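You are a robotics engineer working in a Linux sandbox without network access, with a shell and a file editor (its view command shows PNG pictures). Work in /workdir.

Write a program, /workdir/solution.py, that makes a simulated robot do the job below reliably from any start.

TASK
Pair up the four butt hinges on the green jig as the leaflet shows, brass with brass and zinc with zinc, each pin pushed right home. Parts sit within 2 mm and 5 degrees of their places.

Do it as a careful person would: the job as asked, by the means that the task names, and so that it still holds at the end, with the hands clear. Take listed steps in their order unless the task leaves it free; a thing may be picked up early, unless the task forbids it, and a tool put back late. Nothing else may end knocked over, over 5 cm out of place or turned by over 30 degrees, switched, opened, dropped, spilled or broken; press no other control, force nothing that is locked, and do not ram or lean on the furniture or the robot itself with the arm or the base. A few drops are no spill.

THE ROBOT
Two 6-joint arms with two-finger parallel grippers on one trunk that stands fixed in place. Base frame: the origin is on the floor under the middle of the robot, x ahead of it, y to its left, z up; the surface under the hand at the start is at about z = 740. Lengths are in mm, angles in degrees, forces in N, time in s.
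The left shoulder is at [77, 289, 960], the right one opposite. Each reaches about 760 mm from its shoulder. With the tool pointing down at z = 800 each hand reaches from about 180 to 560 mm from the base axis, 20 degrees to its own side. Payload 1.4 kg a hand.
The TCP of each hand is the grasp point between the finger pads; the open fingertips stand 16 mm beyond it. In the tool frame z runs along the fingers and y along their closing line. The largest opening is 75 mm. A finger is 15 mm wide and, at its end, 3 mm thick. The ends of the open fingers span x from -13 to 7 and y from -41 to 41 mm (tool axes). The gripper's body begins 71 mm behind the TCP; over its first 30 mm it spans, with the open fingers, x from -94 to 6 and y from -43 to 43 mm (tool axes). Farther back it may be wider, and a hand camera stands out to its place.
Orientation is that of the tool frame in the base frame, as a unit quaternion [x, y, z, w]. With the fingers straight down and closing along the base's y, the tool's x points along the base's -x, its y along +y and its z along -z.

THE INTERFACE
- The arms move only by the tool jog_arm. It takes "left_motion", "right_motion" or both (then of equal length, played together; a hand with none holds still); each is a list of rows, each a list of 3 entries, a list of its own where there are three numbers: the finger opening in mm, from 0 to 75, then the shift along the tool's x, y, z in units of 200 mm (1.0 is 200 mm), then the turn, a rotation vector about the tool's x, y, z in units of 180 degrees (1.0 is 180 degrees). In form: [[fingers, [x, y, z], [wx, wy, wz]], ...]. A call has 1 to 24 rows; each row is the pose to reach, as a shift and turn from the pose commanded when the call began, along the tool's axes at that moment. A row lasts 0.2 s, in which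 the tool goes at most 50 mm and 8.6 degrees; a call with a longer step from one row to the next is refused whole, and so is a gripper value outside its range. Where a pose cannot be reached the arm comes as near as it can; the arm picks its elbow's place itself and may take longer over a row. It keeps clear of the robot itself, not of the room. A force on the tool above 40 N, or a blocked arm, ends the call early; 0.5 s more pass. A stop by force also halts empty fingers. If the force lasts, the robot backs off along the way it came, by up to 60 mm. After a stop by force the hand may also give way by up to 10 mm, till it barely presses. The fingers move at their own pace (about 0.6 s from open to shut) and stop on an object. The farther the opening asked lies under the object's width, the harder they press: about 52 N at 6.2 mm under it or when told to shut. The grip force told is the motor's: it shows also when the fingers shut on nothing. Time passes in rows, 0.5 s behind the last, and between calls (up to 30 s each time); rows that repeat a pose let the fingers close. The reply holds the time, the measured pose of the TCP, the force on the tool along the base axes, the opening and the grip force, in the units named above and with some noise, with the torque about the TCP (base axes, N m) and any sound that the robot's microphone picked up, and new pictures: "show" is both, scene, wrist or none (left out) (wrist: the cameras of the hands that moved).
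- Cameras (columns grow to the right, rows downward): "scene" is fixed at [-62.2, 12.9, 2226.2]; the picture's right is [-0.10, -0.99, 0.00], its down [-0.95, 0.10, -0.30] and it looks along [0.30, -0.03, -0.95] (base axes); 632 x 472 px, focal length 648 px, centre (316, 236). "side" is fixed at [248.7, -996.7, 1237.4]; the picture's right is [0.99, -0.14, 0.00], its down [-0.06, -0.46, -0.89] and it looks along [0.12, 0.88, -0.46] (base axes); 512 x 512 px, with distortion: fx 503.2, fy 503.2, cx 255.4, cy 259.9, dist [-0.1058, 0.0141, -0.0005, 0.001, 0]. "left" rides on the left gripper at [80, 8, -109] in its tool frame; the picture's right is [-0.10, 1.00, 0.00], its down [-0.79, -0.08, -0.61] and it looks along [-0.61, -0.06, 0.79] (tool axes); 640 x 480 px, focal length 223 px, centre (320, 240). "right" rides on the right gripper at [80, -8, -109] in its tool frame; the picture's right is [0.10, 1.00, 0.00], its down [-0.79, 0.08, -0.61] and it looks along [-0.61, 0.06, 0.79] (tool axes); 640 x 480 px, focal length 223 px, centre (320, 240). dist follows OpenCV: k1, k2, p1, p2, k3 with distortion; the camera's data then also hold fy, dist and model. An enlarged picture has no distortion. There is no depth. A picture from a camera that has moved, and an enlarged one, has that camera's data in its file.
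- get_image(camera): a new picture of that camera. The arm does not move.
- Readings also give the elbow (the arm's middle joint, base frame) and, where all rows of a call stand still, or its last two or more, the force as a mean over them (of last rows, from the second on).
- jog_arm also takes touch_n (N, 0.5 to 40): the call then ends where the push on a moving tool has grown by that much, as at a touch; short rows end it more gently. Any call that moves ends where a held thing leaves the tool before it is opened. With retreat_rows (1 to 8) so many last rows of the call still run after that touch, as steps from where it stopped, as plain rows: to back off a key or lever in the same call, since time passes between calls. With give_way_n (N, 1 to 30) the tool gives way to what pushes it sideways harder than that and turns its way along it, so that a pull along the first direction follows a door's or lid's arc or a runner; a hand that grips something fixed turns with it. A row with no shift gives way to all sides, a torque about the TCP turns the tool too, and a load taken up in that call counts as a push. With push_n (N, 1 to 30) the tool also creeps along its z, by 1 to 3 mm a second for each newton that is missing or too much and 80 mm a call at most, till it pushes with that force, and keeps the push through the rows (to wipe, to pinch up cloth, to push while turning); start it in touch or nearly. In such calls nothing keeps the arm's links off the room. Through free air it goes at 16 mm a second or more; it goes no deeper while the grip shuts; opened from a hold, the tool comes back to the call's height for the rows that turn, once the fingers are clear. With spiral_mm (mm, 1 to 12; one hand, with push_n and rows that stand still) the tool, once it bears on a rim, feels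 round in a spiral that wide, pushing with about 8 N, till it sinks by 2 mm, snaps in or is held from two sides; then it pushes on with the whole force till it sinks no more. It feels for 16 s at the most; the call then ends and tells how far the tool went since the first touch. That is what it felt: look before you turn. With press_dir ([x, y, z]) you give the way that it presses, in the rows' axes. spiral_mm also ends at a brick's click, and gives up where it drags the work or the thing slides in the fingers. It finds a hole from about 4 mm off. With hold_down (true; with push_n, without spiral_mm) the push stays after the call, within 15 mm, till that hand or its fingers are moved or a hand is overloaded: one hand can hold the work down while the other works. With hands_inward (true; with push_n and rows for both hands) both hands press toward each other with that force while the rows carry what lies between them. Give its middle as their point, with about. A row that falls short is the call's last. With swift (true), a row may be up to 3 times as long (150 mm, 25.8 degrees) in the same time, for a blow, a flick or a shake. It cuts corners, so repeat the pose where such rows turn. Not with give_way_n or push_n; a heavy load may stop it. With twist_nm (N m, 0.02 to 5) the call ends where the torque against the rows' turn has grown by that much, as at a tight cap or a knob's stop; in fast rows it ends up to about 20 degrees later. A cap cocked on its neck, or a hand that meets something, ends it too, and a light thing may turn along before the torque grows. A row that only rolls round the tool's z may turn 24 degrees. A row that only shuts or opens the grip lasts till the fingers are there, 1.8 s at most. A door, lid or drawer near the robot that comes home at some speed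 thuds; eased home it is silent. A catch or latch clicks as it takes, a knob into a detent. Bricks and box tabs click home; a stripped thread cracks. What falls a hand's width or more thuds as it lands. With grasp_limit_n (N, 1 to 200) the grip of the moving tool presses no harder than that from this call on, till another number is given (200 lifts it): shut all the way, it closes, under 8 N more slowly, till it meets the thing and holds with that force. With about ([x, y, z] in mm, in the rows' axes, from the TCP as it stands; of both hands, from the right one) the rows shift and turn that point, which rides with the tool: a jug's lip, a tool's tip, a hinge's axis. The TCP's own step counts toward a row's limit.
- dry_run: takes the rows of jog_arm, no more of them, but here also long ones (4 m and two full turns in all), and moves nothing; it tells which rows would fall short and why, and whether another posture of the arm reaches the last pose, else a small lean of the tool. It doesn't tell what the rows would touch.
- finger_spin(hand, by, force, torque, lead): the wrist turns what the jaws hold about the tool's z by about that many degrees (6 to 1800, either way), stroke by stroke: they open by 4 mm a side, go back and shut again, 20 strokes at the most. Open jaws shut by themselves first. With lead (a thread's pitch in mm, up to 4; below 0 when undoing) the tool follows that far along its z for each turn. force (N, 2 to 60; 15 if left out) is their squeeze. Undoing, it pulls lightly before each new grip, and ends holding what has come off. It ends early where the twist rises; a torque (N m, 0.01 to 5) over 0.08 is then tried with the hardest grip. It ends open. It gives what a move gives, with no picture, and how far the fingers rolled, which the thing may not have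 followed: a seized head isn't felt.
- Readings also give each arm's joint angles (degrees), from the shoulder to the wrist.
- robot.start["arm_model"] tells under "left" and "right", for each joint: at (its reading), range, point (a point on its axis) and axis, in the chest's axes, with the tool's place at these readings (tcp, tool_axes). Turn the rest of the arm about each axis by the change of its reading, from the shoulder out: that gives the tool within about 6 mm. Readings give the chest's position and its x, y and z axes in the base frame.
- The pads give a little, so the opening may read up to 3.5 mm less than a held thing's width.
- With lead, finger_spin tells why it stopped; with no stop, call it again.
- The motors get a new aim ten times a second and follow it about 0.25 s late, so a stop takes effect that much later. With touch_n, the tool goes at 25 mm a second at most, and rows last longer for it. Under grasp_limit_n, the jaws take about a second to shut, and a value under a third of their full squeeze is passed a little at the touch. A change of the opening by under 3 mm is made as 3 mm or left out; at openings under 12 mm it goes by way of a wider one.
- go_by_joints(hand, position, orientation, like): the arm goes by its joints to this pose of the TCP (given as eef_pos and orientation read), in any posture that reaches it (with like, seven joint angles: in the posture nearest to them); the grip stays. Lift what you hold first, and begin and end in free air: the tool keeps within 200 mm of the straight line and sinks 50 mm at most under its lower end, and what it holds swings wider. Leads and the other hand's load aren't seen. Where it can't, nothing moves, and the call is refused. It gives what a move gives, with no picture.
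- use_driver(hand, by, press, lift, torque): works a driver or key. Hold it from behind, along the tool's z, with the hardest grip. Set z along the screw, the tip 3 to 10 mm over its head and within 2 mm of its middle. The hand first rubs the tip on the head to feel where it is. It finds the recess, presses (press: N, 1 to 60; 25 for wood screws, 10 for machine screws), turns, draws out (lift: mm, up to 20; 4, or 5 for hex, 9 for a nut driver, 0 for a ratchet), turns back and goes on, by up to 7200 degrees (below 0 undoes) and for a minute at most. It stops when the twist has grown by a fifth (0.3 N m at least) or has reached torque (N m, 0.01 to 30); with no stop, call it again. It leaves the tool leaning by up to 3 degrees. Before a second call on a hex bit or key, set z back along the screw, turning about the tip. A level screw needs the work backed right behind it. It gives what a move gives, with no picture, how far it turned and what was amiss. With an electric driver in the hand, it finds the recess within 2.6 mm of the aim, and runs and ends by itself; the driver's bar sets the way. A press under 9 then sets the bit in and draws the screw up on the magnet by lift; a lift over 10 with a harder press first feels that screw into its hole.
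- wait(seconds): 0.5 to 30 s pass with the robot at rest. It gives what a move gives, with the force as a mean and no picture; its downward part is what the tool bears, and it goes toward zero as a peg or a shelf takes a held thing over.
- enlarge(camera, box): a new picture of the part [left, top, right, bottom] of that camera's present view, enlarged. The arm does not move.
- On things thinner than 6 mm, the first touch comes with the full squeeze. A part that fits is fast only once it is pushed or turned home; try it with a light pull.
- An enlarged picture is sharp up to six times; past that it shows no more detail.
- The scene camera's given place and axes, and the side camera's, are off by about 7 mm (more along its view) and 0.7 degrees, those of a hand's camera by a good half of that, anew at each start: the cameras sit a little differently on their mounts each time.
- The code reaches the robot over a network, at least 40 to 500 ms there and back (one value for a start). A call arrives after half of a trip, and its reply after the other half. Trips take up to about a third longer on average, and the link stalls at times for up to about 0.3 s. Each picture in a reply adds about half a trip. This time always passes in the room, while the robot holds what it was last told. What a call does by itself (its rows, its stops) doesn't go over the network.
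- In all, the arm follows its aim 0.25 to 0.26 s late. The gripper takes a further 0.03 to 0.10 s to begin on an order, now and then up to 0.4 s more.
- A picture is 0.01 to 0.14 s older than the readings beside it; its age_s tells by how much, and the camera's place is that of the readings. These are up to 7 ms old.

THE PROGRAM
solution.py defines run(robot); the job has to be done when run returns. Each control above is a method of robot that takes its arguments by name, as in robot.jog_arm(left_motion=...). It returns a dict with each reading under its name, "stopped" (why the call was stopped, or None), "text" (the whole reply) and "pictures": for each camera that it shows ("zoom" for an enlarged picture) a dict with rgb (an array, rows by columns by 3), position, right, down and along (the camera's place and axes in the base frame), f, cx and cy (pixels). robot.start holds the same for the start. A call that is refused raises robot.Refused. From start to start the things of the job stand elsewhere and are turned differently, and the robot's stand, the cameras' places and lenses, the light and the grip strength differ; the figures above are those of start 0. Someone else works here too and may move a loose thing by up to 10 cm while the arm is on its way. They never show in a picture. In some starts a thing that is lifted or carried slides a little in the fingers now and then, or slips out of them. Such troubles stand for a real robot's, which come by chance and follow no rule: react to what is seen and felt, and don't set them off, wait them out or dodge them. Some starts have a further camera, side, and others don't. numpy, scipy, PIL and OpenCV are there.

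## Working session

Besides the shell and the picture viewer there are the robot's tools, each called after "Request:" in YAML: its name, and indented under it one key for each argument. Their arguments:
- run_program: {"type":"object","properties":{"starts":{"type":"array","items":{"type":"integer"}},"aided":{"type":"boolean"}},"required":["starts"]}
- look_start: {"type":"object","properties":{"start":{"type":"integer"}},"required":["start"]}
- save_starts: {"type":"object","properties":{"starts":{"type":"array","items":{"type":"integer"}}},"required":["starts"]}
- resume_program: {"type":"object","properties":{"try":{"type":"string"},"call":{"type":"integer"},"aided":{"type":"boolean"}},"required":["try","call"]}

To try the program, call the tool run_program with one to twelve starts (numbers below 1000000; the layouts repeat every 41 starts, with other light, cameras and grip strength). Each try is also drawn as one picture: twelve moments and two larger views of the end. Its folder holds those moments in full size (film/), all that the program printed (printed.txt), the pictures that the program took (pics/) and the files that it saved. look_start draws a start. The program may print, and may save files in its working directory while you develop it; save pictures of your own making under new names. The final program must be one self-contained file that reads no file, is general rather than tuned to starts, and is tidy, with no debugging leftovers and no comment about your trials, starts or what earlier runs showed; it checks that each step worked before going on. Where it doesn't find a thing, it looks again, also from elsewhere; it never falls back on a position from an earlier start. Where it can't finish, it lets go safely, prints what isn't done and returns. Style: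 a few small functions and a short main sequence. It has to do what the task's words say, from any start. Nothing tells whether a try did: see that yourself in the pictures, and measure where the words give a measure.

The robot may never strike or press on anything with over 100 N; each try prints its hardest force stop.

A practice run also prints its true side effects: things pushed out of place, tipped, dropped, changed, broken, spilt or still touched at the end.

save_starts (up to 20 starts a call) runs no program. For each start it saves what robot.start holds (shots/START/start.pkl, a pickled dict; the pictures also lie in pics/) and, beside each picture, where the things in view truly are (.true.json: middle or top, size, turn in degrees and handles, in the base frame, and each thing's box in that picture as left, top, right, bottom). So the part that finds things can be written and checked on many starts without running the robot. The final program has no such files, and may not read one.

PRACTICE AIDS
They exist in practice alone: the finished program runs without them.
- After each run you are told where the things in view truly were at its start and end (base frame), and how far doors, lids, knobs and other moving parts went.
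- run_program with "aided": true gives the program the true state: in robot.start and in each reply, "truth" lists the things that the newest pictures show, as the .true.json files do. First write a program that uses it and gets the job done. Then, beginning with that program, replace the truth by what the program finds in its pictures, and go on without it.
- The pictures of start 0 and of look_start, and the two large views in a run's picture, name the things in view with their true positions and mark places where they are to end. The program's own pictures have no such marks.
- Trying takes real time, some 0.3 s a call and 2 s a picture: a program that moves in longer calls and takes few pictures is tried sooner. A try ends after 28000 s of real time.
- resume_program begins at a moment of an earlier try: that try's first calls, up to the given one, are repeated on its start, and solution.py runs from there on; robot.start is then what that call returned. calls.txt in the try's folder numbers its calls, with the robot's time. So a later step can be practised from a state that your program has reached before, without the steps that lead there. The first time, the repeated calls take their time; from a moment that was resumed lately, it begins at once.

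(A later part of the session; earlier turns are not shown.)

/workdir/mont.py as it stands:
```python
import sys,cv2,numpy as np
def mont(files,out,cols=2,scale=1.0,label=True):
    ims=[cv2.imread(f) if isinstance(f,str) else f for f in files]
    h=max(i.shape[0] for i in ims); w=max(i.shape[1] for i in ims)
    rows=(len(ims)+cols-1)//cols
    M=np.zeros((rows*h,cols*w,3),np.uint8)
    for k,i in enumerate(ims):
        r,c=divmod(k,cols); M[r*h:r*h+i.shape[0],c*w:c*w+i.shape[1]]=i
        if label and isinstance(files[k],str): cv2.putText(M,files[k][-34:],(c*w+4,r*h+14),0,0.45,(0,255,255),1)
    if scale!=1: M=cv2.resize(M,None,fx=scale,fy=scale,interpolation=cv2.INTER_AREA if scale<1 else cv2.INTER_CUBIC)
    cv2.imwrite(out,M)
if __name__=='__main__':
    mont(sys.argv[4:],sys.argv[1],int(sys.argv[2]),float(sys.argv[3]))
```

View /workdir/m.png

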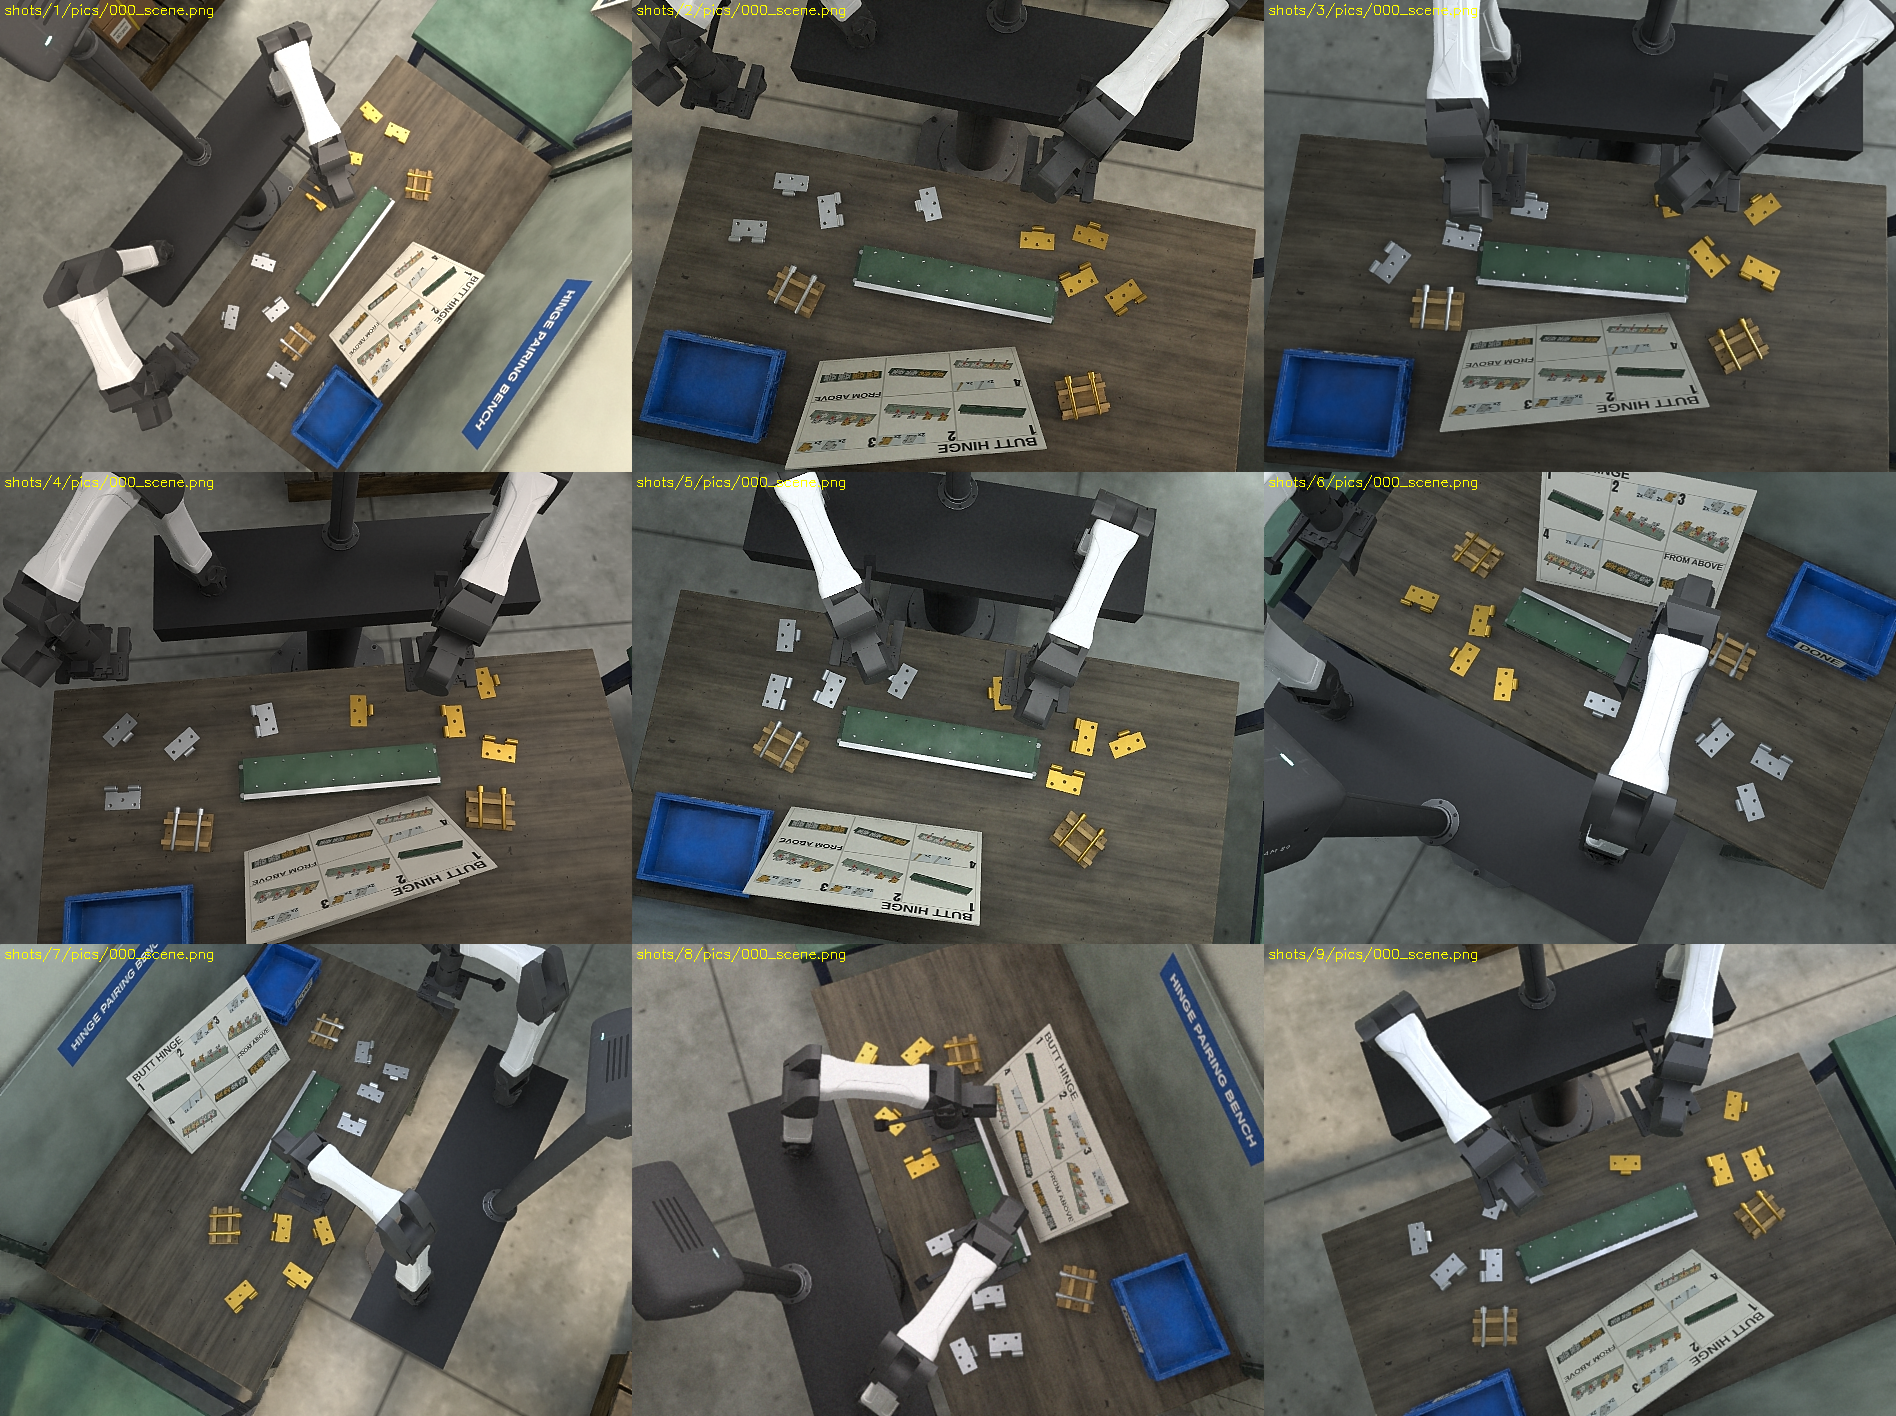

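View /workdir/m2.png

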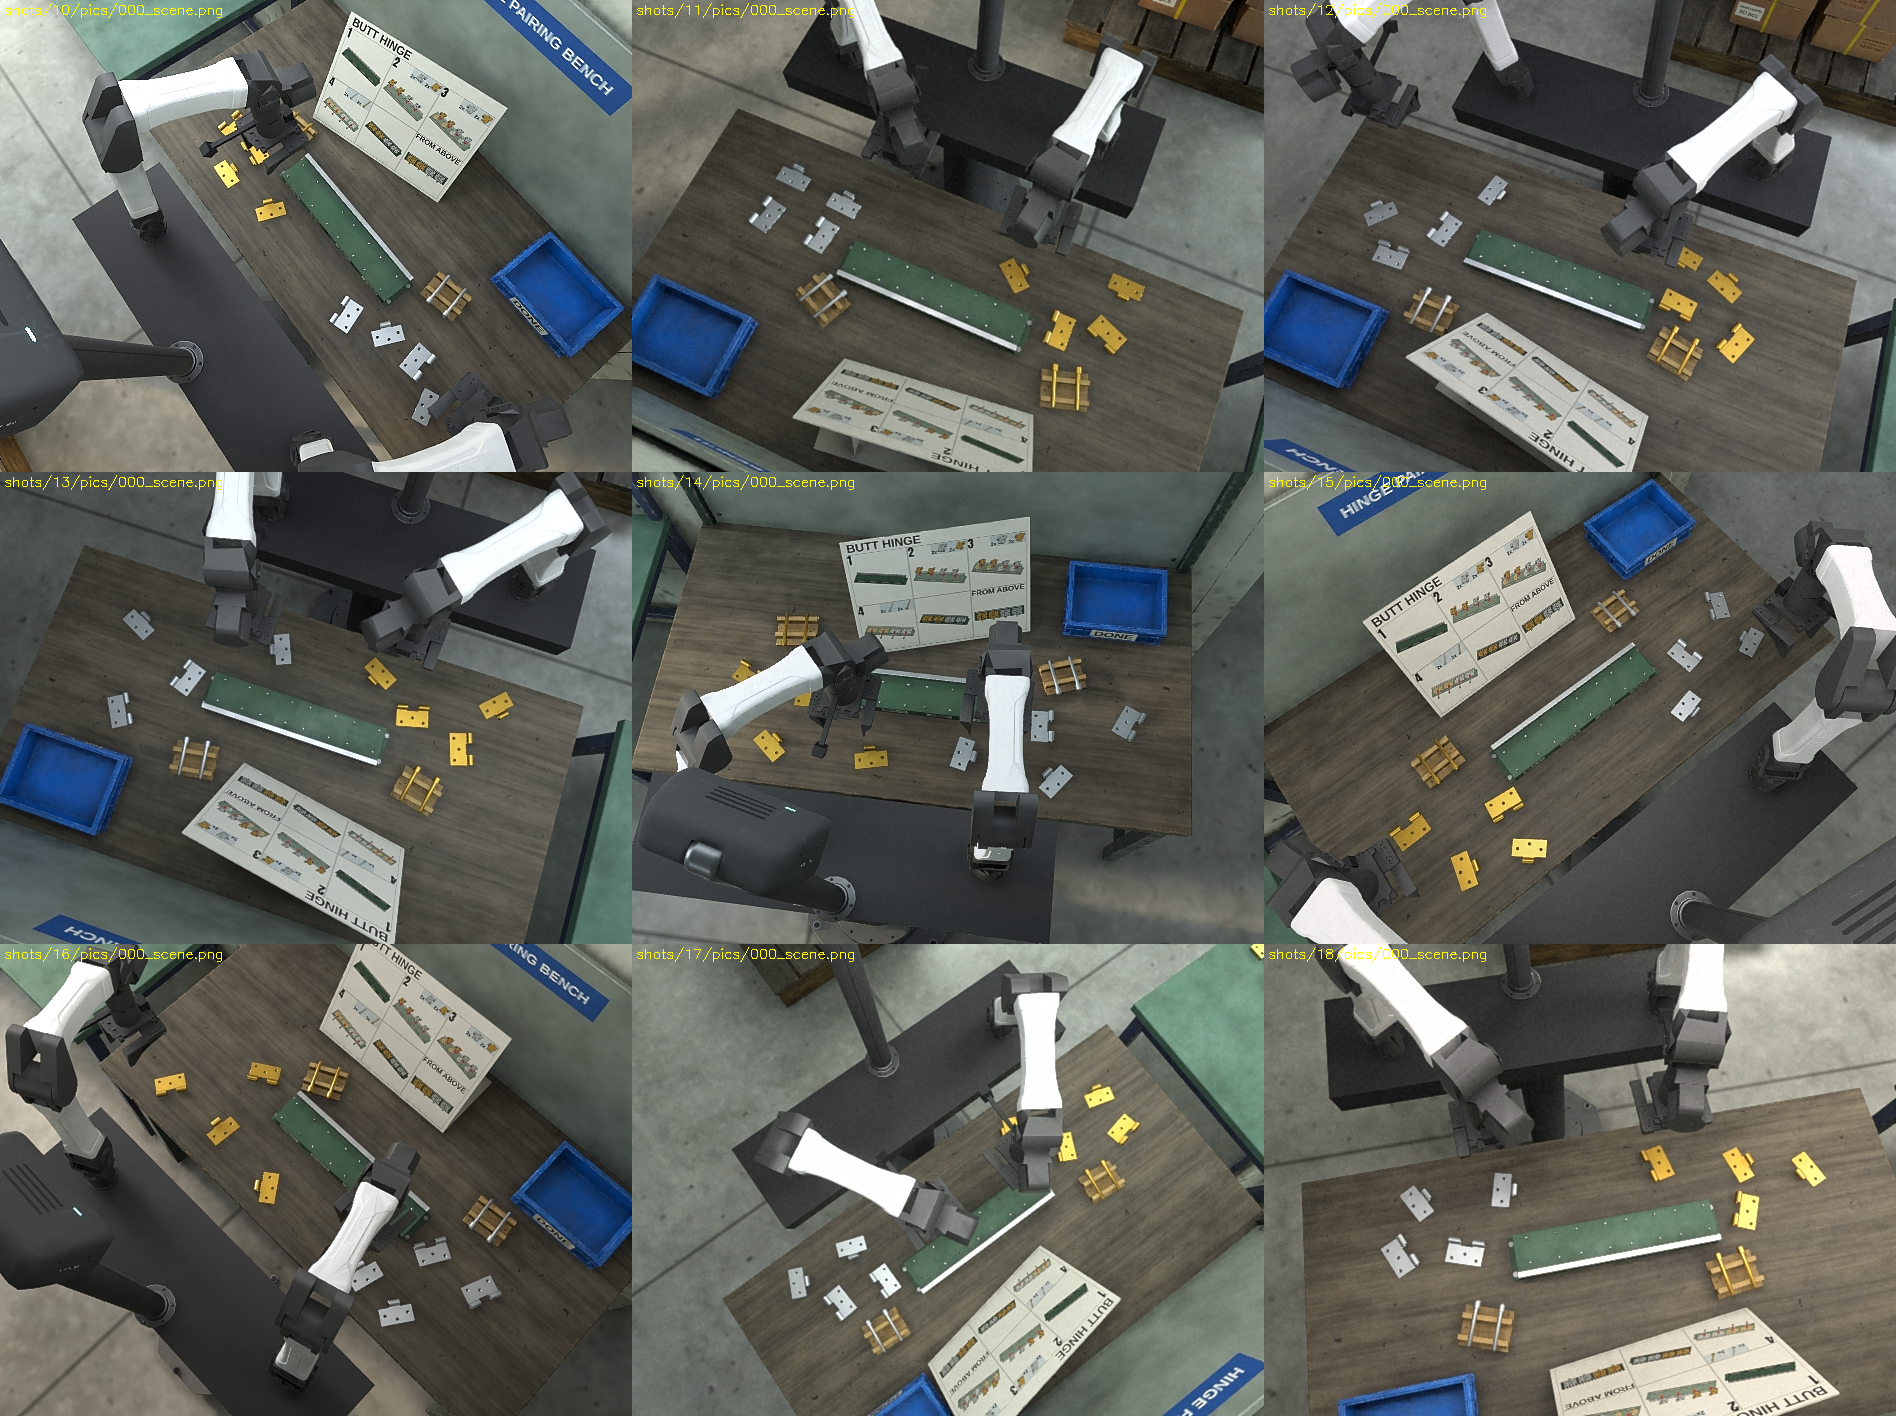

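```bash
cd /workdir; cat > dev.py <<'E'
import numpy as np, cv2, pickle, os
from scipy.spatial.transform import Rotation as Rot
np.set_printoptions(precision=2,suppress=True,linewidth=160)
DOWN=np.diag([-1.,1,-1])
def Rz(d): return Rot.from_euler('z',d,degrees=True).as_matrix()
def Ry(d): return Rot.from_euler('y',d,degrees=True).as_matrix()
def Rx(d): return Rot.from_euler('x',d,degrees=True).as_matrix()
class Dev:
    def __init__(s,robot):
        s.r=robot; s.last=robot.start; s.log=[]; s.grip={h:robot.start[h+'_finger_gap'] for h in('left','right')}
        s.grip={h:min(75,max(0,g)) for h,g in s.grip.items()}
    def pose(s,h):
        return np.array(s.last[h+'_eef_pos']),Rot.from_quat(s.last[h+'_orientation']).as_matrix()
    def jog(s,h,rows,**k):
        s.last=s.r.jog_arm(**{h+'_motion':rows},**k)
        if s.last['stopped']: print('STOP',s.last['stopped'])
        return s.last
    def step(s,h,dp,dw=(0,0,0),grip=None,v=40,hold=0,**k):
        p,R=s.pose(h)
        if grip is not None: s.grip[h]=grip
        d=R.T@np.array(dp,float); w=R.T@np.array(dw,float)
        n=int(max(1,np.ceil(np.linalg.norm(d)/v),np.ceil(np.linalg.norm(w)/7)))
        rows=[[s.grip[h],list(d*i/n/200),list(w*i/n/180)] for i in range(1,n+1)]
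        rows+=[rows[-1]]*hold
        return s.jog(h,rows,**k)
    def go(s,h,P,RR,grip=None,iters=2,**k):
        for it in range(iters):
            p,R=s.pose(h)
            w=Rot.from_matrix(RR@R.T).as_rotvec(degrees=True); d=np.array(P)-p
            f=min(1,160/max(np.linalg.norm(w),1e-6))
            s.step(h,d*f,w*f,grip,**k)
        p,R=s.pose(h)
        print('go',h,np.array(P),'err',p-P,Rot.from_matrix(R@RR.T).as_rotvec(degrees=True),'F',s.last[h+'_contact_force'],'J',s.last[h+'_joint angles'])
    def pic(s,name,cam,box=None):
        r=s.r.get_image(camera=cam) if box is None else s.r.enlarge(camera=cam,box=[float(b) for b in box])
        p=r['pictures'][cam if box is None else 'zoom']
        cv2.imwrite(name+'.png',cv2.cvtColor(p['rgb'],cv2.COLOR_RGB2BGR))
        pickle.dump({'pic':p,'read':{k:v for k,v in s.last.items() if k!='pictures'},'truth':r.get('truth')},open(name+'.pkl','wb'))
        return p
def proj(p,X):
    d=np.array(X,float)-p['position']; z=d@np.array(p['along'])
    return np.stack([p['cx']+p['f']*(d@np.array(p['right']))/z,p['cy']+p['f']*(d@np.array(p['down']))/z],-1)
E
cat > solution.py <<'E'
import sys,os; sys.path.insert(0,'/workdir')
print(os.getcwd(), os.listdir('.'))
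from dev import *
def run(robot):
    d=Dev(robot)
    d.go('right',[300,-420,950],DOWN)
    d.go('left',[320,100,860],DOWN); d.pic('a0','left')
    r=robot.get_image(camera='left'); print({k:v for k,v in r.items() if k not in('pictures','truth')})
    d.go('left',[320,100,800],DOWN); d.pic('a1','left')
    d.pic('a1z','left',[220,130,420,280])
    d.pic('a1s','side',[130,120,300,290])
    d.go('left',[440,60,820],DOWN); d.pic('a2','left')
    d.pic('a2z','left',[220,130,420,280])
    d.go('left',[420,60,820],DOWN,grip=0); d.pic('a3','left')
    d.pic('a3z','left',[260,180,380,270])
    d.pic('a3s','side',[230,150,350,270])
    d.go('left',[420,60,820],DOWN,grip=14); d.pic('a4','left')
    d.go('left',[250,420,950],DOWN,grip=75)
    d.pic('sc','scene')
    d.pic('sc1','scene',[205,165,315,247]);d.pic('sc2','scene',[300,165,410,247])
    d.pic('sc3','scene',[190,235,300,317]);d.pic('sc4','scene',[130,165,240,247])
    for ax in range(3):
        for st in (0.5,-0.5,2,-2):
            out=[]
            for i in range(6):
                p0,R0=d.pose('left'); v=np.zeros(3); v[ax]=st
                d.step('left',v); p1,R1=d.pose('left'); out.append((p1-p0).round(1).tolist())
            print(ax,st,out,d.last['time_s'])
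E
```

```text
(no output)
```

Request:
run_program:
  starts: [0]
  aided: true

```text
start 0: the program ran to its end; ended at 82 s after 102 calls; force stops 0; side effects: none; picture: runs/003_start0/film.png
truly, at the start (base frame, mm): brass two-knuckle leaf middle [309.0, 99.0, 747.0], turned -77.0 degrees; brass one-knuckle leaf middle [333.0, 202.0, 747.0], turned -99.0 degrees; brass hinge pin middle [502.0, 300.0, 766.0], turned -93.0 degrees; brass two-knuckle leaf middle [482.0, 393.0, 747.0], turned -71.0 degrees; brass one-knuckle leaf middle [376.0, 450.0, 747.0], turned -166.0 degrees; brass hinge pin middle [500.0, 250.0, 766.0], turned -93.0 degrees; zinc two-knuckle leaf middle [295.0, -211.0, 747.0], turned -99.0 degrees; zinc one-knuckle leaf middle [257.0, -340.0, 747.0], turned 61.0 degrees; zinc hinge pin middle [559.0, -346.0, 766.0], turned -82.0 degrees; zinc two-knuckle leaf middle [366.0, -398.0, 747.0], turned -161.0 degrees; zinc one-knuckle leaf middle [352.0, -530.0, 747.0], turned -44.0 degrees; zinc hinge pin middle [565.0, -395.0, 766.0], turned -82.0 degrees; brass pin rest middle [507.0, 275.0, 753.0], turned -93.0 degrees; butt hinge leaflet middle [704.0, 34.0, 873.0], turned -82.0 degrees; zinc pin rest middle [567.0, -370.0, 753.0], turned -82.0 degrees
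truly, at the end (base frame, mm): brass two-knuckle leaf middle [309.0, 99.0, 747.0], turned -77.0 degrees; brass one-knuckle leaf middle [333.0, 202.0, 747.0], turned -99.0 degrees; brass hinge pin middle [502.0, 300.0, 766.0], turned -93.0 degrees; brass two-knuckle leaf middle [482.0, 393.0, 747.0], turned -71.0 degrees; brass one-knuckle leaf middle [376.0, 450.0, 747.0], turned -166.0 degrees; brass hinge pin middle [500.0, 250.0, 766.0], turned -93.0 degrees; zinc two-knuckle leaf middle [295.0, -211.0, 747.0], turned -99.0 degrees; zinc one-knuckle leaf middle [257.0, -340.0, 747.0], turned 61.0 degrees; zinc hinge pin middle [559.0, -346.0, 766.0], turned -82.0 degrees; zinc two-knuckle leaf middle [366.0, -398.0, 747.0], turned -161.0 degrees; zinc one-knuckle leaf middle [352.0, -530.0, 747.0], turned -44.0 degrees; zinc hinge pin middle [565.0, -395.0, 766.0], turned -82.0 degrees; zinc pin rest middle [567.0, -370.0, 753.0], turned -82.0 degrees; brass pin rest middle [507.0, 275.0, 753.0], turned -93.0 degrees
/workdir/runs/003_start0 ['.link', 'solution.py', 'printed.txt', 'pics']
go right [ 300 -420  950] err [ 1.6 -1.2  0.9] [-0.34 -0.34  0.11] F [-1.4, 1.0, -0.3] J [-22.9, 8.3, 0.0, 102.3, 69.0, 90.1, -23.0]
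go left [320 100 860] err [-1.3  2.  -0.8] [0.23 0.34 0.  ] F [0.5, -0.1, 1.3] J [33.2, 25.0, 0.0, 102.1, 53.2, 90.0, 33.2]
{'stopped': None, 'text': 'taken', 'taken': ''}
go left [320 100 800] err [-5.8  1.4 -4.9] [ 0.34  0.69 -0.11] F [-4.0, 3.2, -0.2] J [33.6, 31.7, 0.0, 108.5, 40.6, 89.9, 33.6]
go left [440  60 820] err [1.1 0.5 0.1] [0.11 0.34 0.11] F [-4.7, 2.0, -0.4] J [29.4, 56.9, 0.0, 56.8, 66.6, 89.9, 29.5]
go left [420  60 820] err [-0.9 -2.9  1.2] [-0.23 -0.23 -0.34] F [9.2, -3.5, -0.9] J [31.1, 51.2, 0.0, 67.2, 61.4, 90.0, 30.8]
go left [420  60 820] err [-0.5 -1.4  1.4] [-0.23 -0.23  0.  ] F [5.9, -4.0, -0.3] J [30.9, 51.0, 0.0, 67.4, 61.3, 89.9, 30.9]
go left [250 420 950] err [0.2 0.1 0.8] [ 0.11 -0.34  0.34] F [0.2, 0.0, -1.3] J [-27.3, -1.8, 0.0, 113.0, 68.4, 89.9, -27.0]
0 0.5 [[0.1, -0.1, 0.1], [0.3, 0.9, 0.6], [0.3, -0.3, 0.0], [0.8, -0.1, 0.5], [0.1, 0.0, 0.1], [0.2, 0.2, 0.4]] 25.9
0 -0.5 [[0.0, 0.0, 0.0], [0.3, -0.3, 0.1], [-0.3, 0.7, 0.0], [0.1, -0.1, 0.0], [-0.1, 0.2, 0.1], [-0.2, 0.4, 0.0]] 31.0
0 2 [[0.3, -0.3, 0.0], [0.8, 0.0, 0.4], [0.8, -0.2, 0.2], [2.8, 1.1, 0.4], [2.8, -0.6, 0.2], [1.3, -0.7, -0.7]] 36.1
0 -2 [[-0.3, 0.4, 0.1], [-0.3, 0.7, 0.1], [-0.2, 0.2, 0.0], [-1.0, -0.2, 0.7], [-1.9, 0.7, -0.2], [-2.9, -0.6, -0.4]] 41.1
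1 0.5 [[-0.4, 0.7, -0.3], [0.0, 0.0, 0.0], [0.0, 0.0, 0.0], [-0.2, 0.3, 0.0], [-0.5, 0.8, 0.0], [0.1, 0.0, 0.0]] 46.2
1 -0.5 [[-0.1, 0.0, 0.1], [-0.2, -0.4, 0.1], [0.0, 0.1, 0.0], [0.0, 0.0, 0.0], [0.2, -0.3, 0.2], [-0.1, 0.0, 0.3]] 51.2
1 2 [[-0.1, 0.7, -0.3], [-0.1, 0.2, 0.0], [-1.0, 1.4, 0.2], [-0.6, 1.9, -0.1], [-0.9, 1.4, -0.2], [0.6, 2.1, -0.3]] 56.3
1 -2 [[0.1, -0.4, 0.2], [0.2, -0.8, 0.0], [0.6, -0.9, -0.1], [0.6, -1.1, 0.1], [1.0, -2.1, 0.2], [0.7, -1.8, 1.0]] 61.4
2 0.5 [[0.0, 0.0, 0.0], [-0.1, 0.0, 0.0], [-0.3, -0.3, 0.0], [0.0, 0.0, 0.1], [-0.1, 0.2, 0.0], [-0.8, -0.6, 0.3]] 66.5
2 -0.5 [[0.0, 0.3, 0.1], [0.0, -0.1, 0.0], [0.0, 0.0, 0.0], [0.0, 0.0, 0.0], [0.2, -0.2, 0.1], [0.0, -0.1, 0.0]] 71.5
2 2 [[-0.1, -0.6, 0.2], [-1.3, -0.3, 0.5], [0.0, 0.0, 0.0], [-1.0, -0.6, 1.5], [-0.2, -0.2, 1.6], [0.8, 0.1, 2.2]] 76.6
2 -2 [[0.2, 0.1, 0.0], [0.1, 0.1, 0.0], [1.1, 0.7, -0.3], [0.3, 0.0, -1.6], [0.2, 0.1, -1.7], [0.4, 0.2, -1.9]] 81.7
```

```bash
cd /workdir/runs/003_start0; python3 ../../mont.py /workdir/m.png 3 1 a0.png a1.png a1z.png a2.png a2z.png a3.png a3z.png a4.png a3s.png;  python3 ../../mont.py /workdir/m2.png 2 1 sc1.png sc2.png sc3.png sc4.png
```

```text
(no output)
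```

View /workdir/m.png

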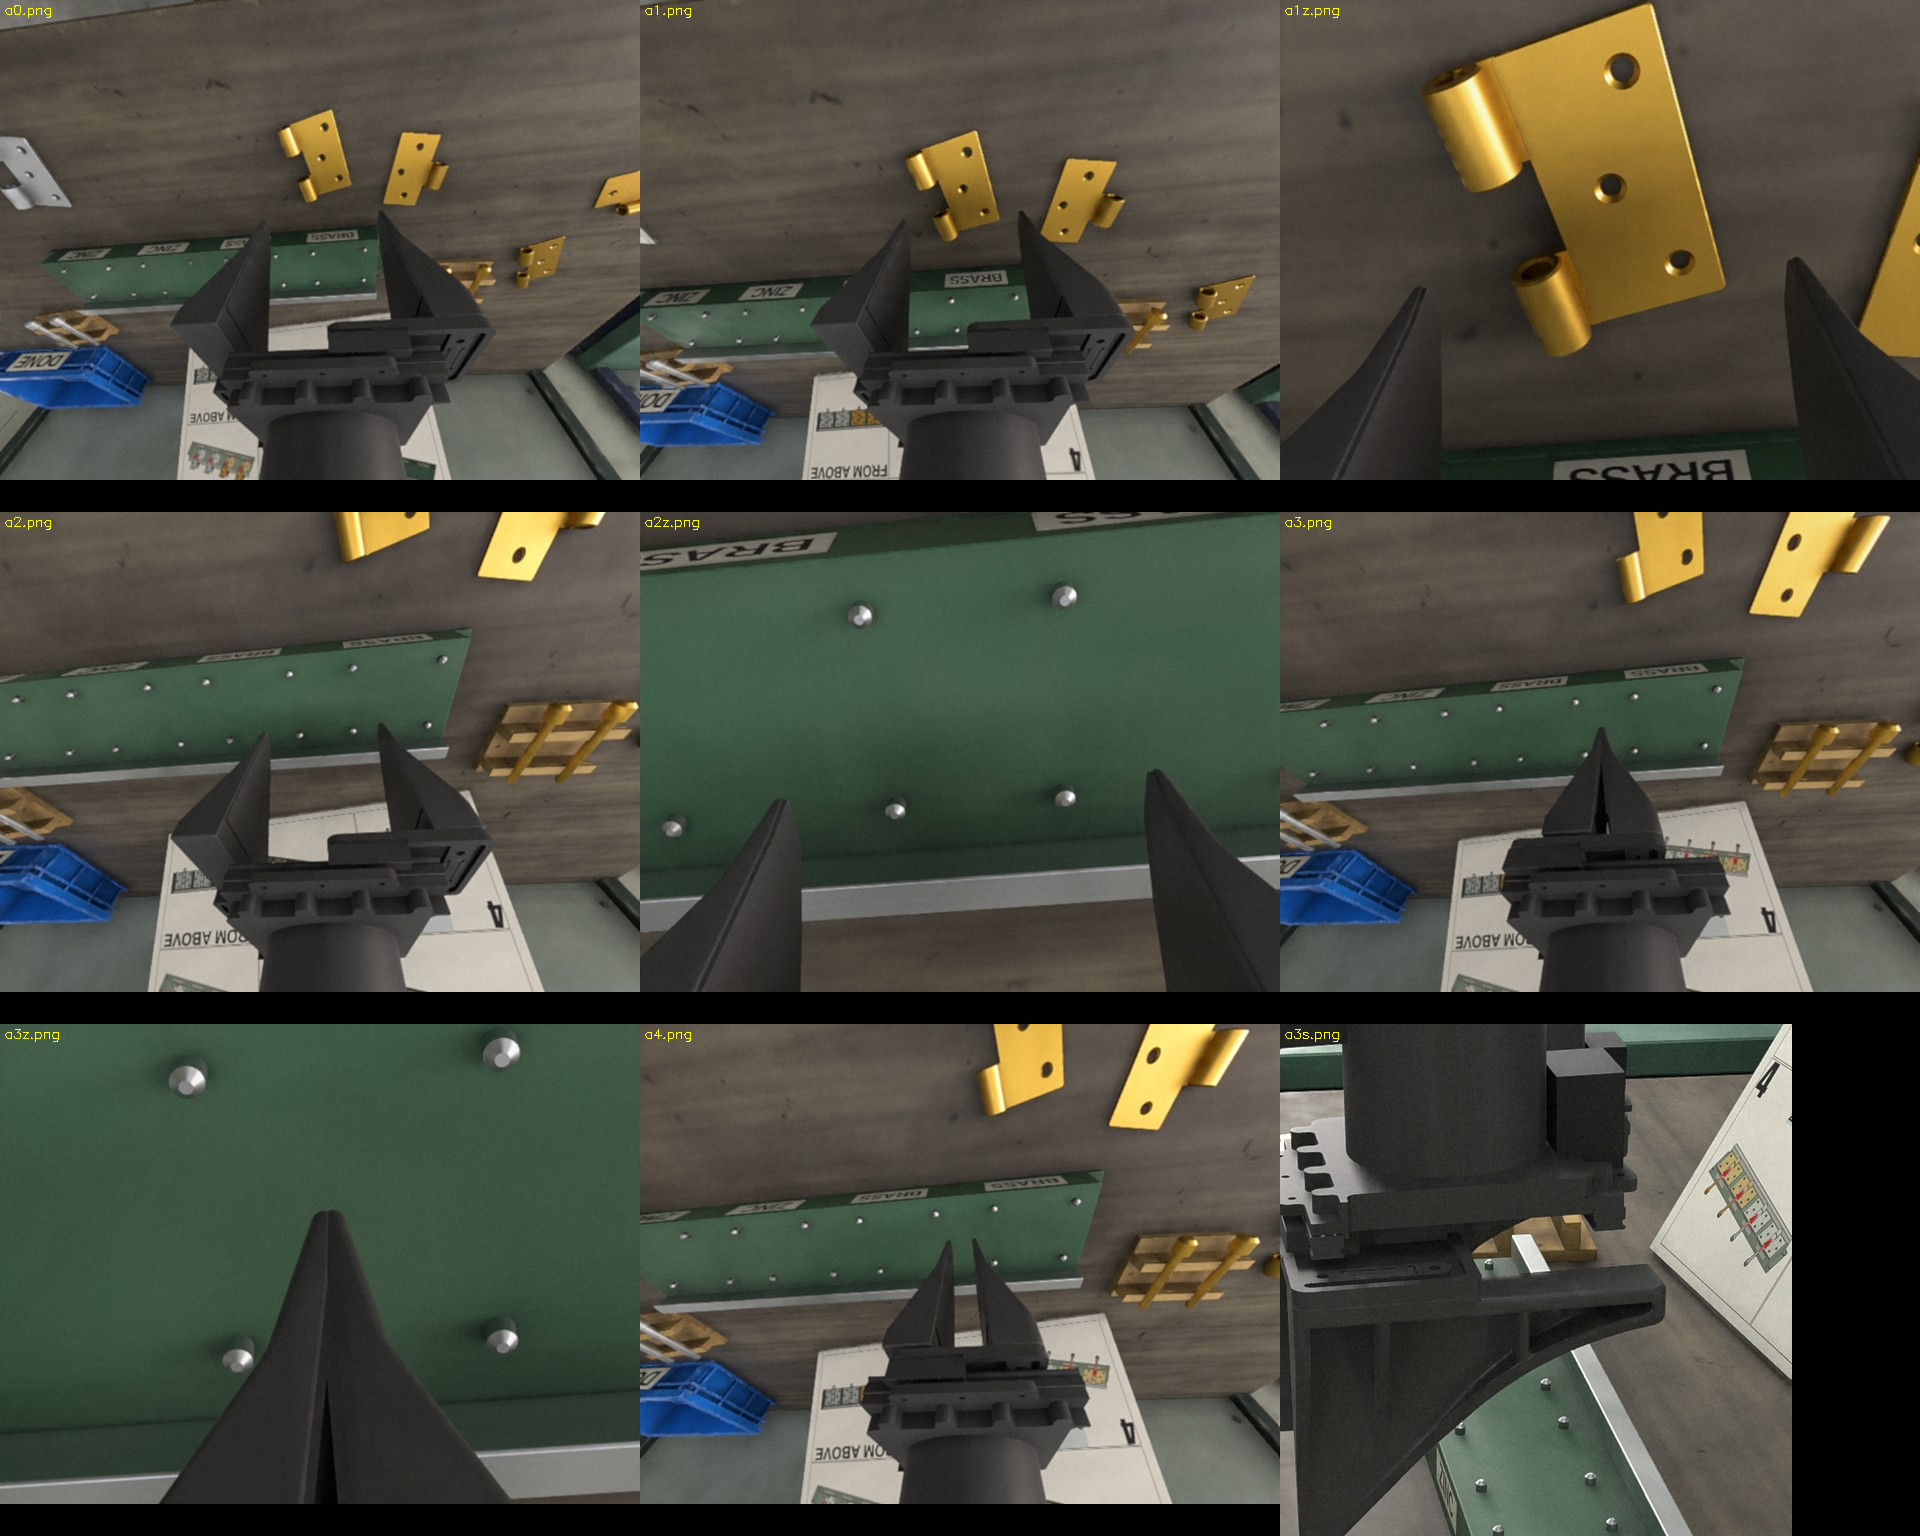

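View /workdir/m2.png

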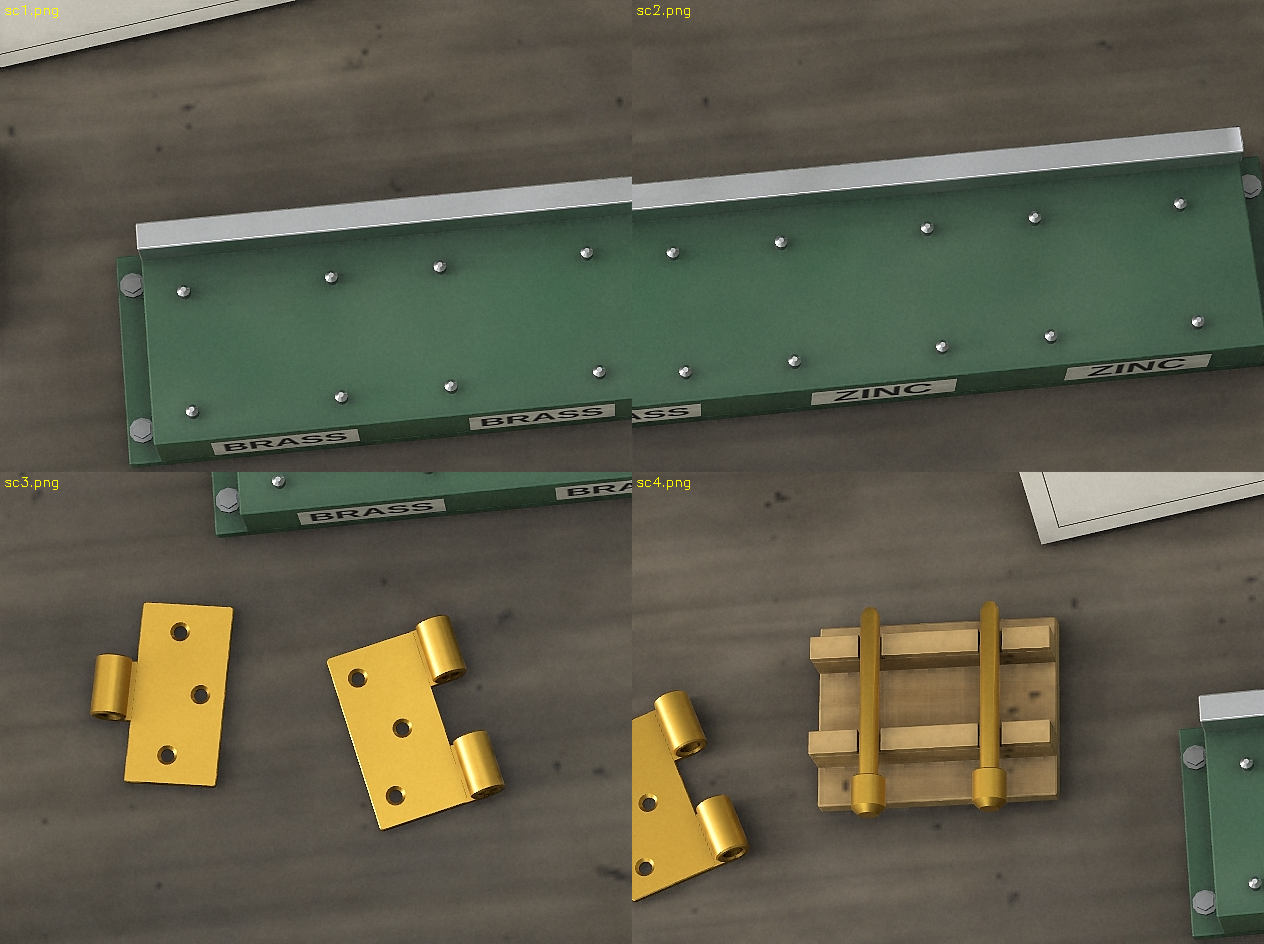

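```bash
cd /workdir; cat > an.py <<'E'
from dev import *
def load(f): return pickle.load(open(f,'rb'))
def rect(p,c,yaw,z,w,h,s=8,grid=10):
    u,v=np.meshgrid((np.arange(w*s)+.5)/s-w/2,h/2-(np.arange(h*s)+.5)/s)
    X=np.stack([u,v,0*u],-1)@Rz(yaw).T+[c[0],c[1],z]
    q=(proj(p,X)-.5).astype(np.float32)
    im=cv2.cvtColor(cv2.remap(p['rgb'],q[...,0],q[...,1],cv2.INTER_CUBIC),cv2.COLOR_RGB2BGR)
    if grid:
        for x in range(-(w//2//grid)*grid,w//2+1,grid):
            for y in range(-(h//2//grid)*grid,h//2+1,grid):
                cv2.circle(im,(int((x+w/2)*s),int((h/2-y)*s)),1,(0,0,255) if x and y else (255,255,0),-1)
    return im
def ray(p,uv,z):
    uv=np.array(uv,float)
    d=np.array(p['along'])+((uv[...,:1]-p['cx'])*np.array(p['right'])+(uv[...,1:]-p['cy'])*np.array(p['down']))/p['f']
    return p['position']+d*((z-p['position'][2])/d[...,2:])
E
python3 - <<'E'
from an import *
from mont import mont
D='runs/003_start0/'
p=load(D+'sc3.pkl')['pic']; print({k:v for k,v in p.items() if k!='rgb'})
print(load(D+'a1z.pkl')['pic']|{'rgb':0})
c2=ray(p,[412,250],743);c1=ray(p,[163,222],743);print(c1,c2)
mont([rect(p,c2,-77,743,80,100),rect(p,c1,-99,743,80,100)],'m.png')
for n,pts in(('sc1',[(184,291),(331,277),(440,267),(587,253),(192,411),(341,397),(451,386),(599,372),(137,224),(137,249),(157,444),(118,258),(129,464)]),('sc2',[(41,253),(149,242),(295,228),(403,217),(548,204),(53,372),(162,361),(310,346),(419,336),(566,322),(608,127),(611,152)])):
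    p=load(D+n+'.pkl')['pic']; X=ray(p,pts,765); print(X[:,:2]@Rz(4.5)[:2,:2]*1)
E
```

```text
{'position': array([ -62.2,   12.9, 2226.2]), 'right': array([-0.1 , -0.99,  0.  ]), 'down': array([-0.95,  0.1 , -0.3 ]), 'along': array([ 0.3 , -0.03, -0.95]), 'f': 3725.4, 'cx': 723.9, 'cy': 6.2, 'age_s': 0.041}
{'position': array([235.8, 108. , 904.5]), 'right': array([0.1, 1. , 0. ]), 'down': array([ 0.79, -0.08,  0.6 ]), 'along': array([ 0.6 , -0.06, -0.8 ]), 'f': 712.9, 'cx': 320.0, 'cy': 352.0, 'age_s': 0.034, 'rgb': 0}
[339.26 202.14 743.  ] [316.8  101.48 743.  ]
[[481.37 109.12]
 [476.33  48.04]
 [472.42   2.69]
 [467.36 -58.65]
 [428.94 113.52]
 [423.73  52.27]
 [420.17   6.91]
 [415.02 -54.2 ]
 [514.36 124.11]
 [503.34 125.69]
 [417.49 129.73]
 [500.83 134.05]
 [411.09 142.24]]
[[ 467.37  -58.56]
 [ 463.96 -103.78]
 [ 458.95 -164.96]
 [ 455.52 -210.38]
 [ 450.13 -271.32]
 [ 415.04  -54.12]
 [ 411.53  -99.28]
 [ 406.79 -160.73]
 [ 402.84 -206.  ]
 [ 397.73 -267.22]
 [ 479.39 -303.79]
 [ 468.13 -302.5 ]]
```

View /workdir/m.png

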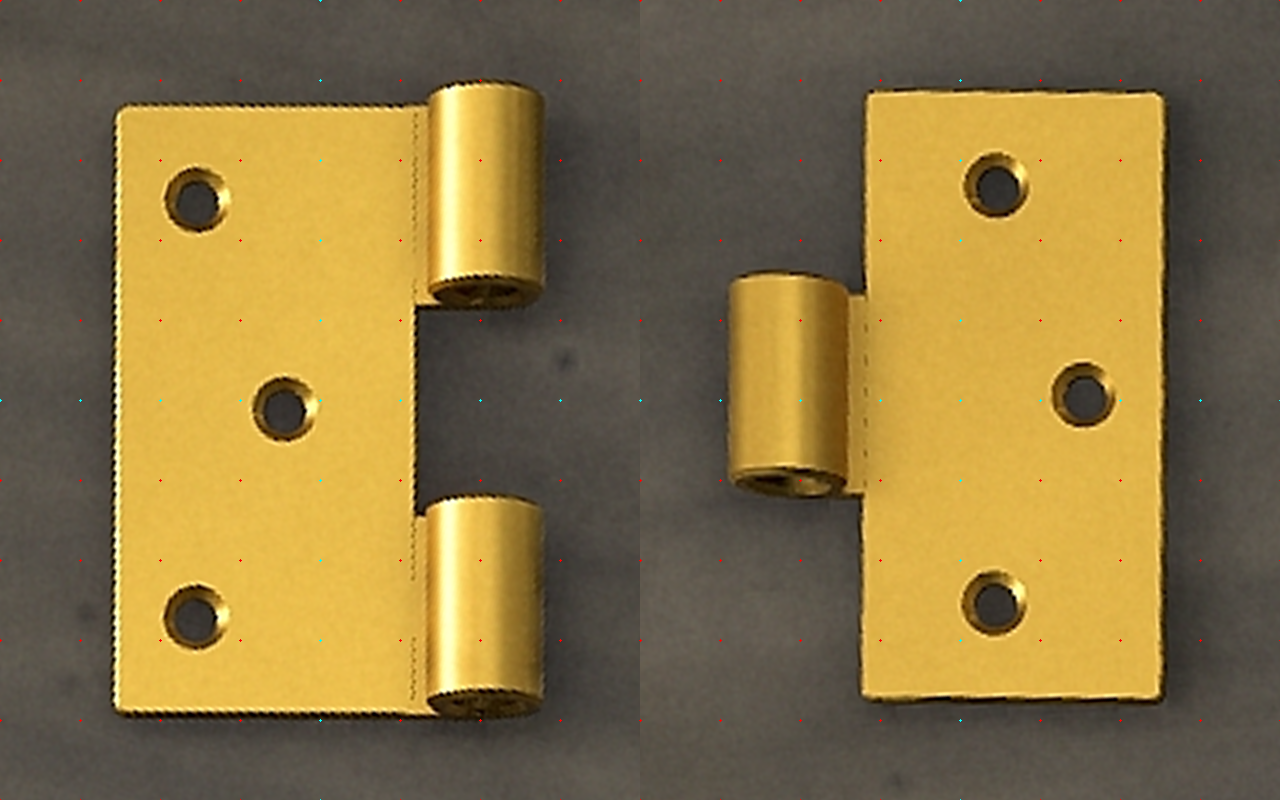

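```bash
cd /workdir; python3 - <<'E'
from an import *
import json
from mont import mont
ims=[]
for s in range(20):
    d=pickle.load(open(f'shots/{s}/start.pkl','rb'))
    T={}
    for c in d['pictures']:
        for t in json.load(open(f'shots/{s}/pics/000_{c}.true.json'))['things']:
            T[(t['name'],tuple(t['centre']))]=t
    f=lambda n:[(int(t['centre'][0]),int(t['centre'][1]),int(t['yaw'])) for k,t in sorted(T.items()) if n in t['name']]
    print(s,len(d['pictures']),'pins',f('hinge pin'),'leaflet',f('leaflet'),'xmax/min leaf',max(f('leaf')[:4]+f('zinc t')+f('zinc o')),min(f('knuckle')), 'z',{t['foot_top_z'][0] for t in T.values() if 'knuckle' in t['name']}, d['pictures']['scene']['f'],d['pictures']['scene']['position'][2], d['chest position'][2])
    im=rect(d['pictures']['scene'],[480,-20],-90,745,1400,760,s=1,grid=0)
    for x in range(200,900,100): cv2.line(im,(0,380-(x-480)),(20,380-(x-480)),(0,255,255),2)
    cv2.circle(im,(700-320,380+420),540,(0,255,255),1);cv2.circle(im,(700+280,380+420),540,(0,255,255),1)
    cv2.putText(im,str(s),(40,60),0,2,(0,255,255),3)
    ims.append(im)
mont(ims,'m.png',4,0.35)
E
```

```text
0 4 pins [(500, 250, -93), (502, 300, -93), (559, -346, -82), (565, -395, -82)] leaflet [(704, 34, -82)] xmax/min leaf (482, 393, -71) (257, -340, 61) z {740.0} 648.4 2226.2 960.1
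1 4 pins [(557, 386, -63), (580, 342, -63), (549, -321, -91), (550, -271, -91)] leaflet [] xmax/min leaf (575, -416, -86) (292, 469, 82) z {740.0} 351.9 1920.2 960.1
2 4 pins [(712, 328, -69), (730, 281, -69), (612, -361, -104), (625, -313, -104)] leaflet [] xmax/min leaf (513, -476, 7) (373, 280, -7) z {740.0} 514.0 1885.3 959.9
3 4 pins [(548, 252, -59), (574, 209, -59), (541, -369, -89), (542, -419, -89)] leaflet [(641, -104, -80)] xmax/min leaf (457, -509, -120) (264, 271, 39) z {740.0} 526.4 1850.7 960.2
4 4 pins [(594, 245, -100), (603, 294, -100), (583, -412, -98), (590, -363, -98)] leaflet [(696, -45, -78)] xmax/min leaf (506, -532, 178) (307, 323, -84) z {740.0} 491.9 1845.7 960.1
5 4 pins [(632, 365, -120), (657, 408, -120), (547, -315, -108), (563, -267, -108)] leaflet [] xmax/min leaf (525, 339, 175) (307, -328, -84) z {740.0} 648.4 2184.0 960.1
6 4 pins [(518, 240, -98), (525, 290, -98), (559, -397, -92), (561, -347, -92)] leaflet [] xmax/min leaf (388, -552, -3) (276, 45, 112) z {740.0} 520.6 1868.6 960.1
7 4 pins [(567, 384, -61), (591, 341, -61), (619, -293, -85), (624, -343, -85)] leaflet [] xmax/min leaf (489, -313, -161) (339, 251, -133) z {740.0} 527.9 2173.8 960.1
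8 4 pins [(506, 405, -100), (515, 454, -100), (551, -242, -122), (578, -200, -122)] leaflet [(618, 121, -89)] xmax/min leaf (405, 479, -64) (268, -278, -174) z {740.0} 593.8 2168.3 959.8
9 4 pins [(629, 338, -74), (642, 289, -74), (639, -399, -110), (656, -352, -110)] leaflet [] xmax/min leaf (522, 366, 89) (366, 380, -123) z {740.0} 471.9 1886.5 960.0
10 4 pins [(505, 378, -83), (511, 328, -83), (524, -220, -79), (533, -269, -79)] leaflet [(723, 181, -75)] xmax/min leaf (389, 371, 173) (295, 363, 177) z {740.0} 440.5 1841.9 959.8
11 4 pins [(555, 461, -73), (570, 413, -73), (581, -143, -115), (602, -98, -115)] leaflet [] xmax/min leaf (466, -339, -100) (303, 490, 178) z {740.0} 648.4 2150.2 960.0
12 4 pins [(495, 229, -101), (504, 278, -101), (612, -314, -91), (613, -264, -91)] leaflet [(705, 16, -101)] xmax/min leaf (526, -445, -178) (286, 207, 167) z {740.0} 490.0 1853.3 960.1
13 4 pins [(552, 199, -102), (562, 248, -102), (650, -268, -82), (657, -317, -82)] leaflet [] xmax/min leaf (605, -502, 121) (313, 352, -134) z {740.0} 485.3 1891.1 960.0
14 4 pins [(573, 252, -84), (579, 202, -84), (523, -415, -71), (540, -462, -71)] leaflet [] xmax/min leaf (450, 320, -24) (281, -433, -128) z {740.0} 648.4 2191.9 959.9
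15 4 pins [(539, 253, -88), (541, 203, -88), (590, -324, -89), (591, -374, -89)] leaflet [] xmax/min leaf (452, 363, 1) (252, 182, -40) z {740.0} 488.4 1863.6 960.1
16 4 pins [(596, 168, -64), (618, 123, -64), (618, -356, -85), (622, -405, -85)] leaflet [] xmax/min leaf (520, 274, -148) (314, 54, -53) z {740.0} 629.3 2187.4 960.0
17 4 pins [(529, 269, -97), (535, 319, -97), (503, -421, -94), (506, -371, -94)] leaflet [(701, -135, -81)] xmax/min leaf (460, 437, 11) (276, -510, -114) z {740.0} 439.5 1917.4 960.0
18 4 pins [(652, 354, -84), (657, 304, -84), (657, -214, -109), (674, -167, -109)] leaflet [] xmax/min leaf (532, 392, -114) (380, -299, -60) z {740.0} 527.4 1845.9 959.8
19 4 pins [(554, 374, -81), (561, 324, -81), (584, -255, -93), (587, -205, -93)] leaflet [] xmax/min leaf (420, 527, 125) (267, -336, 89) z {740.0} 475.9 1865.2 960.1
```

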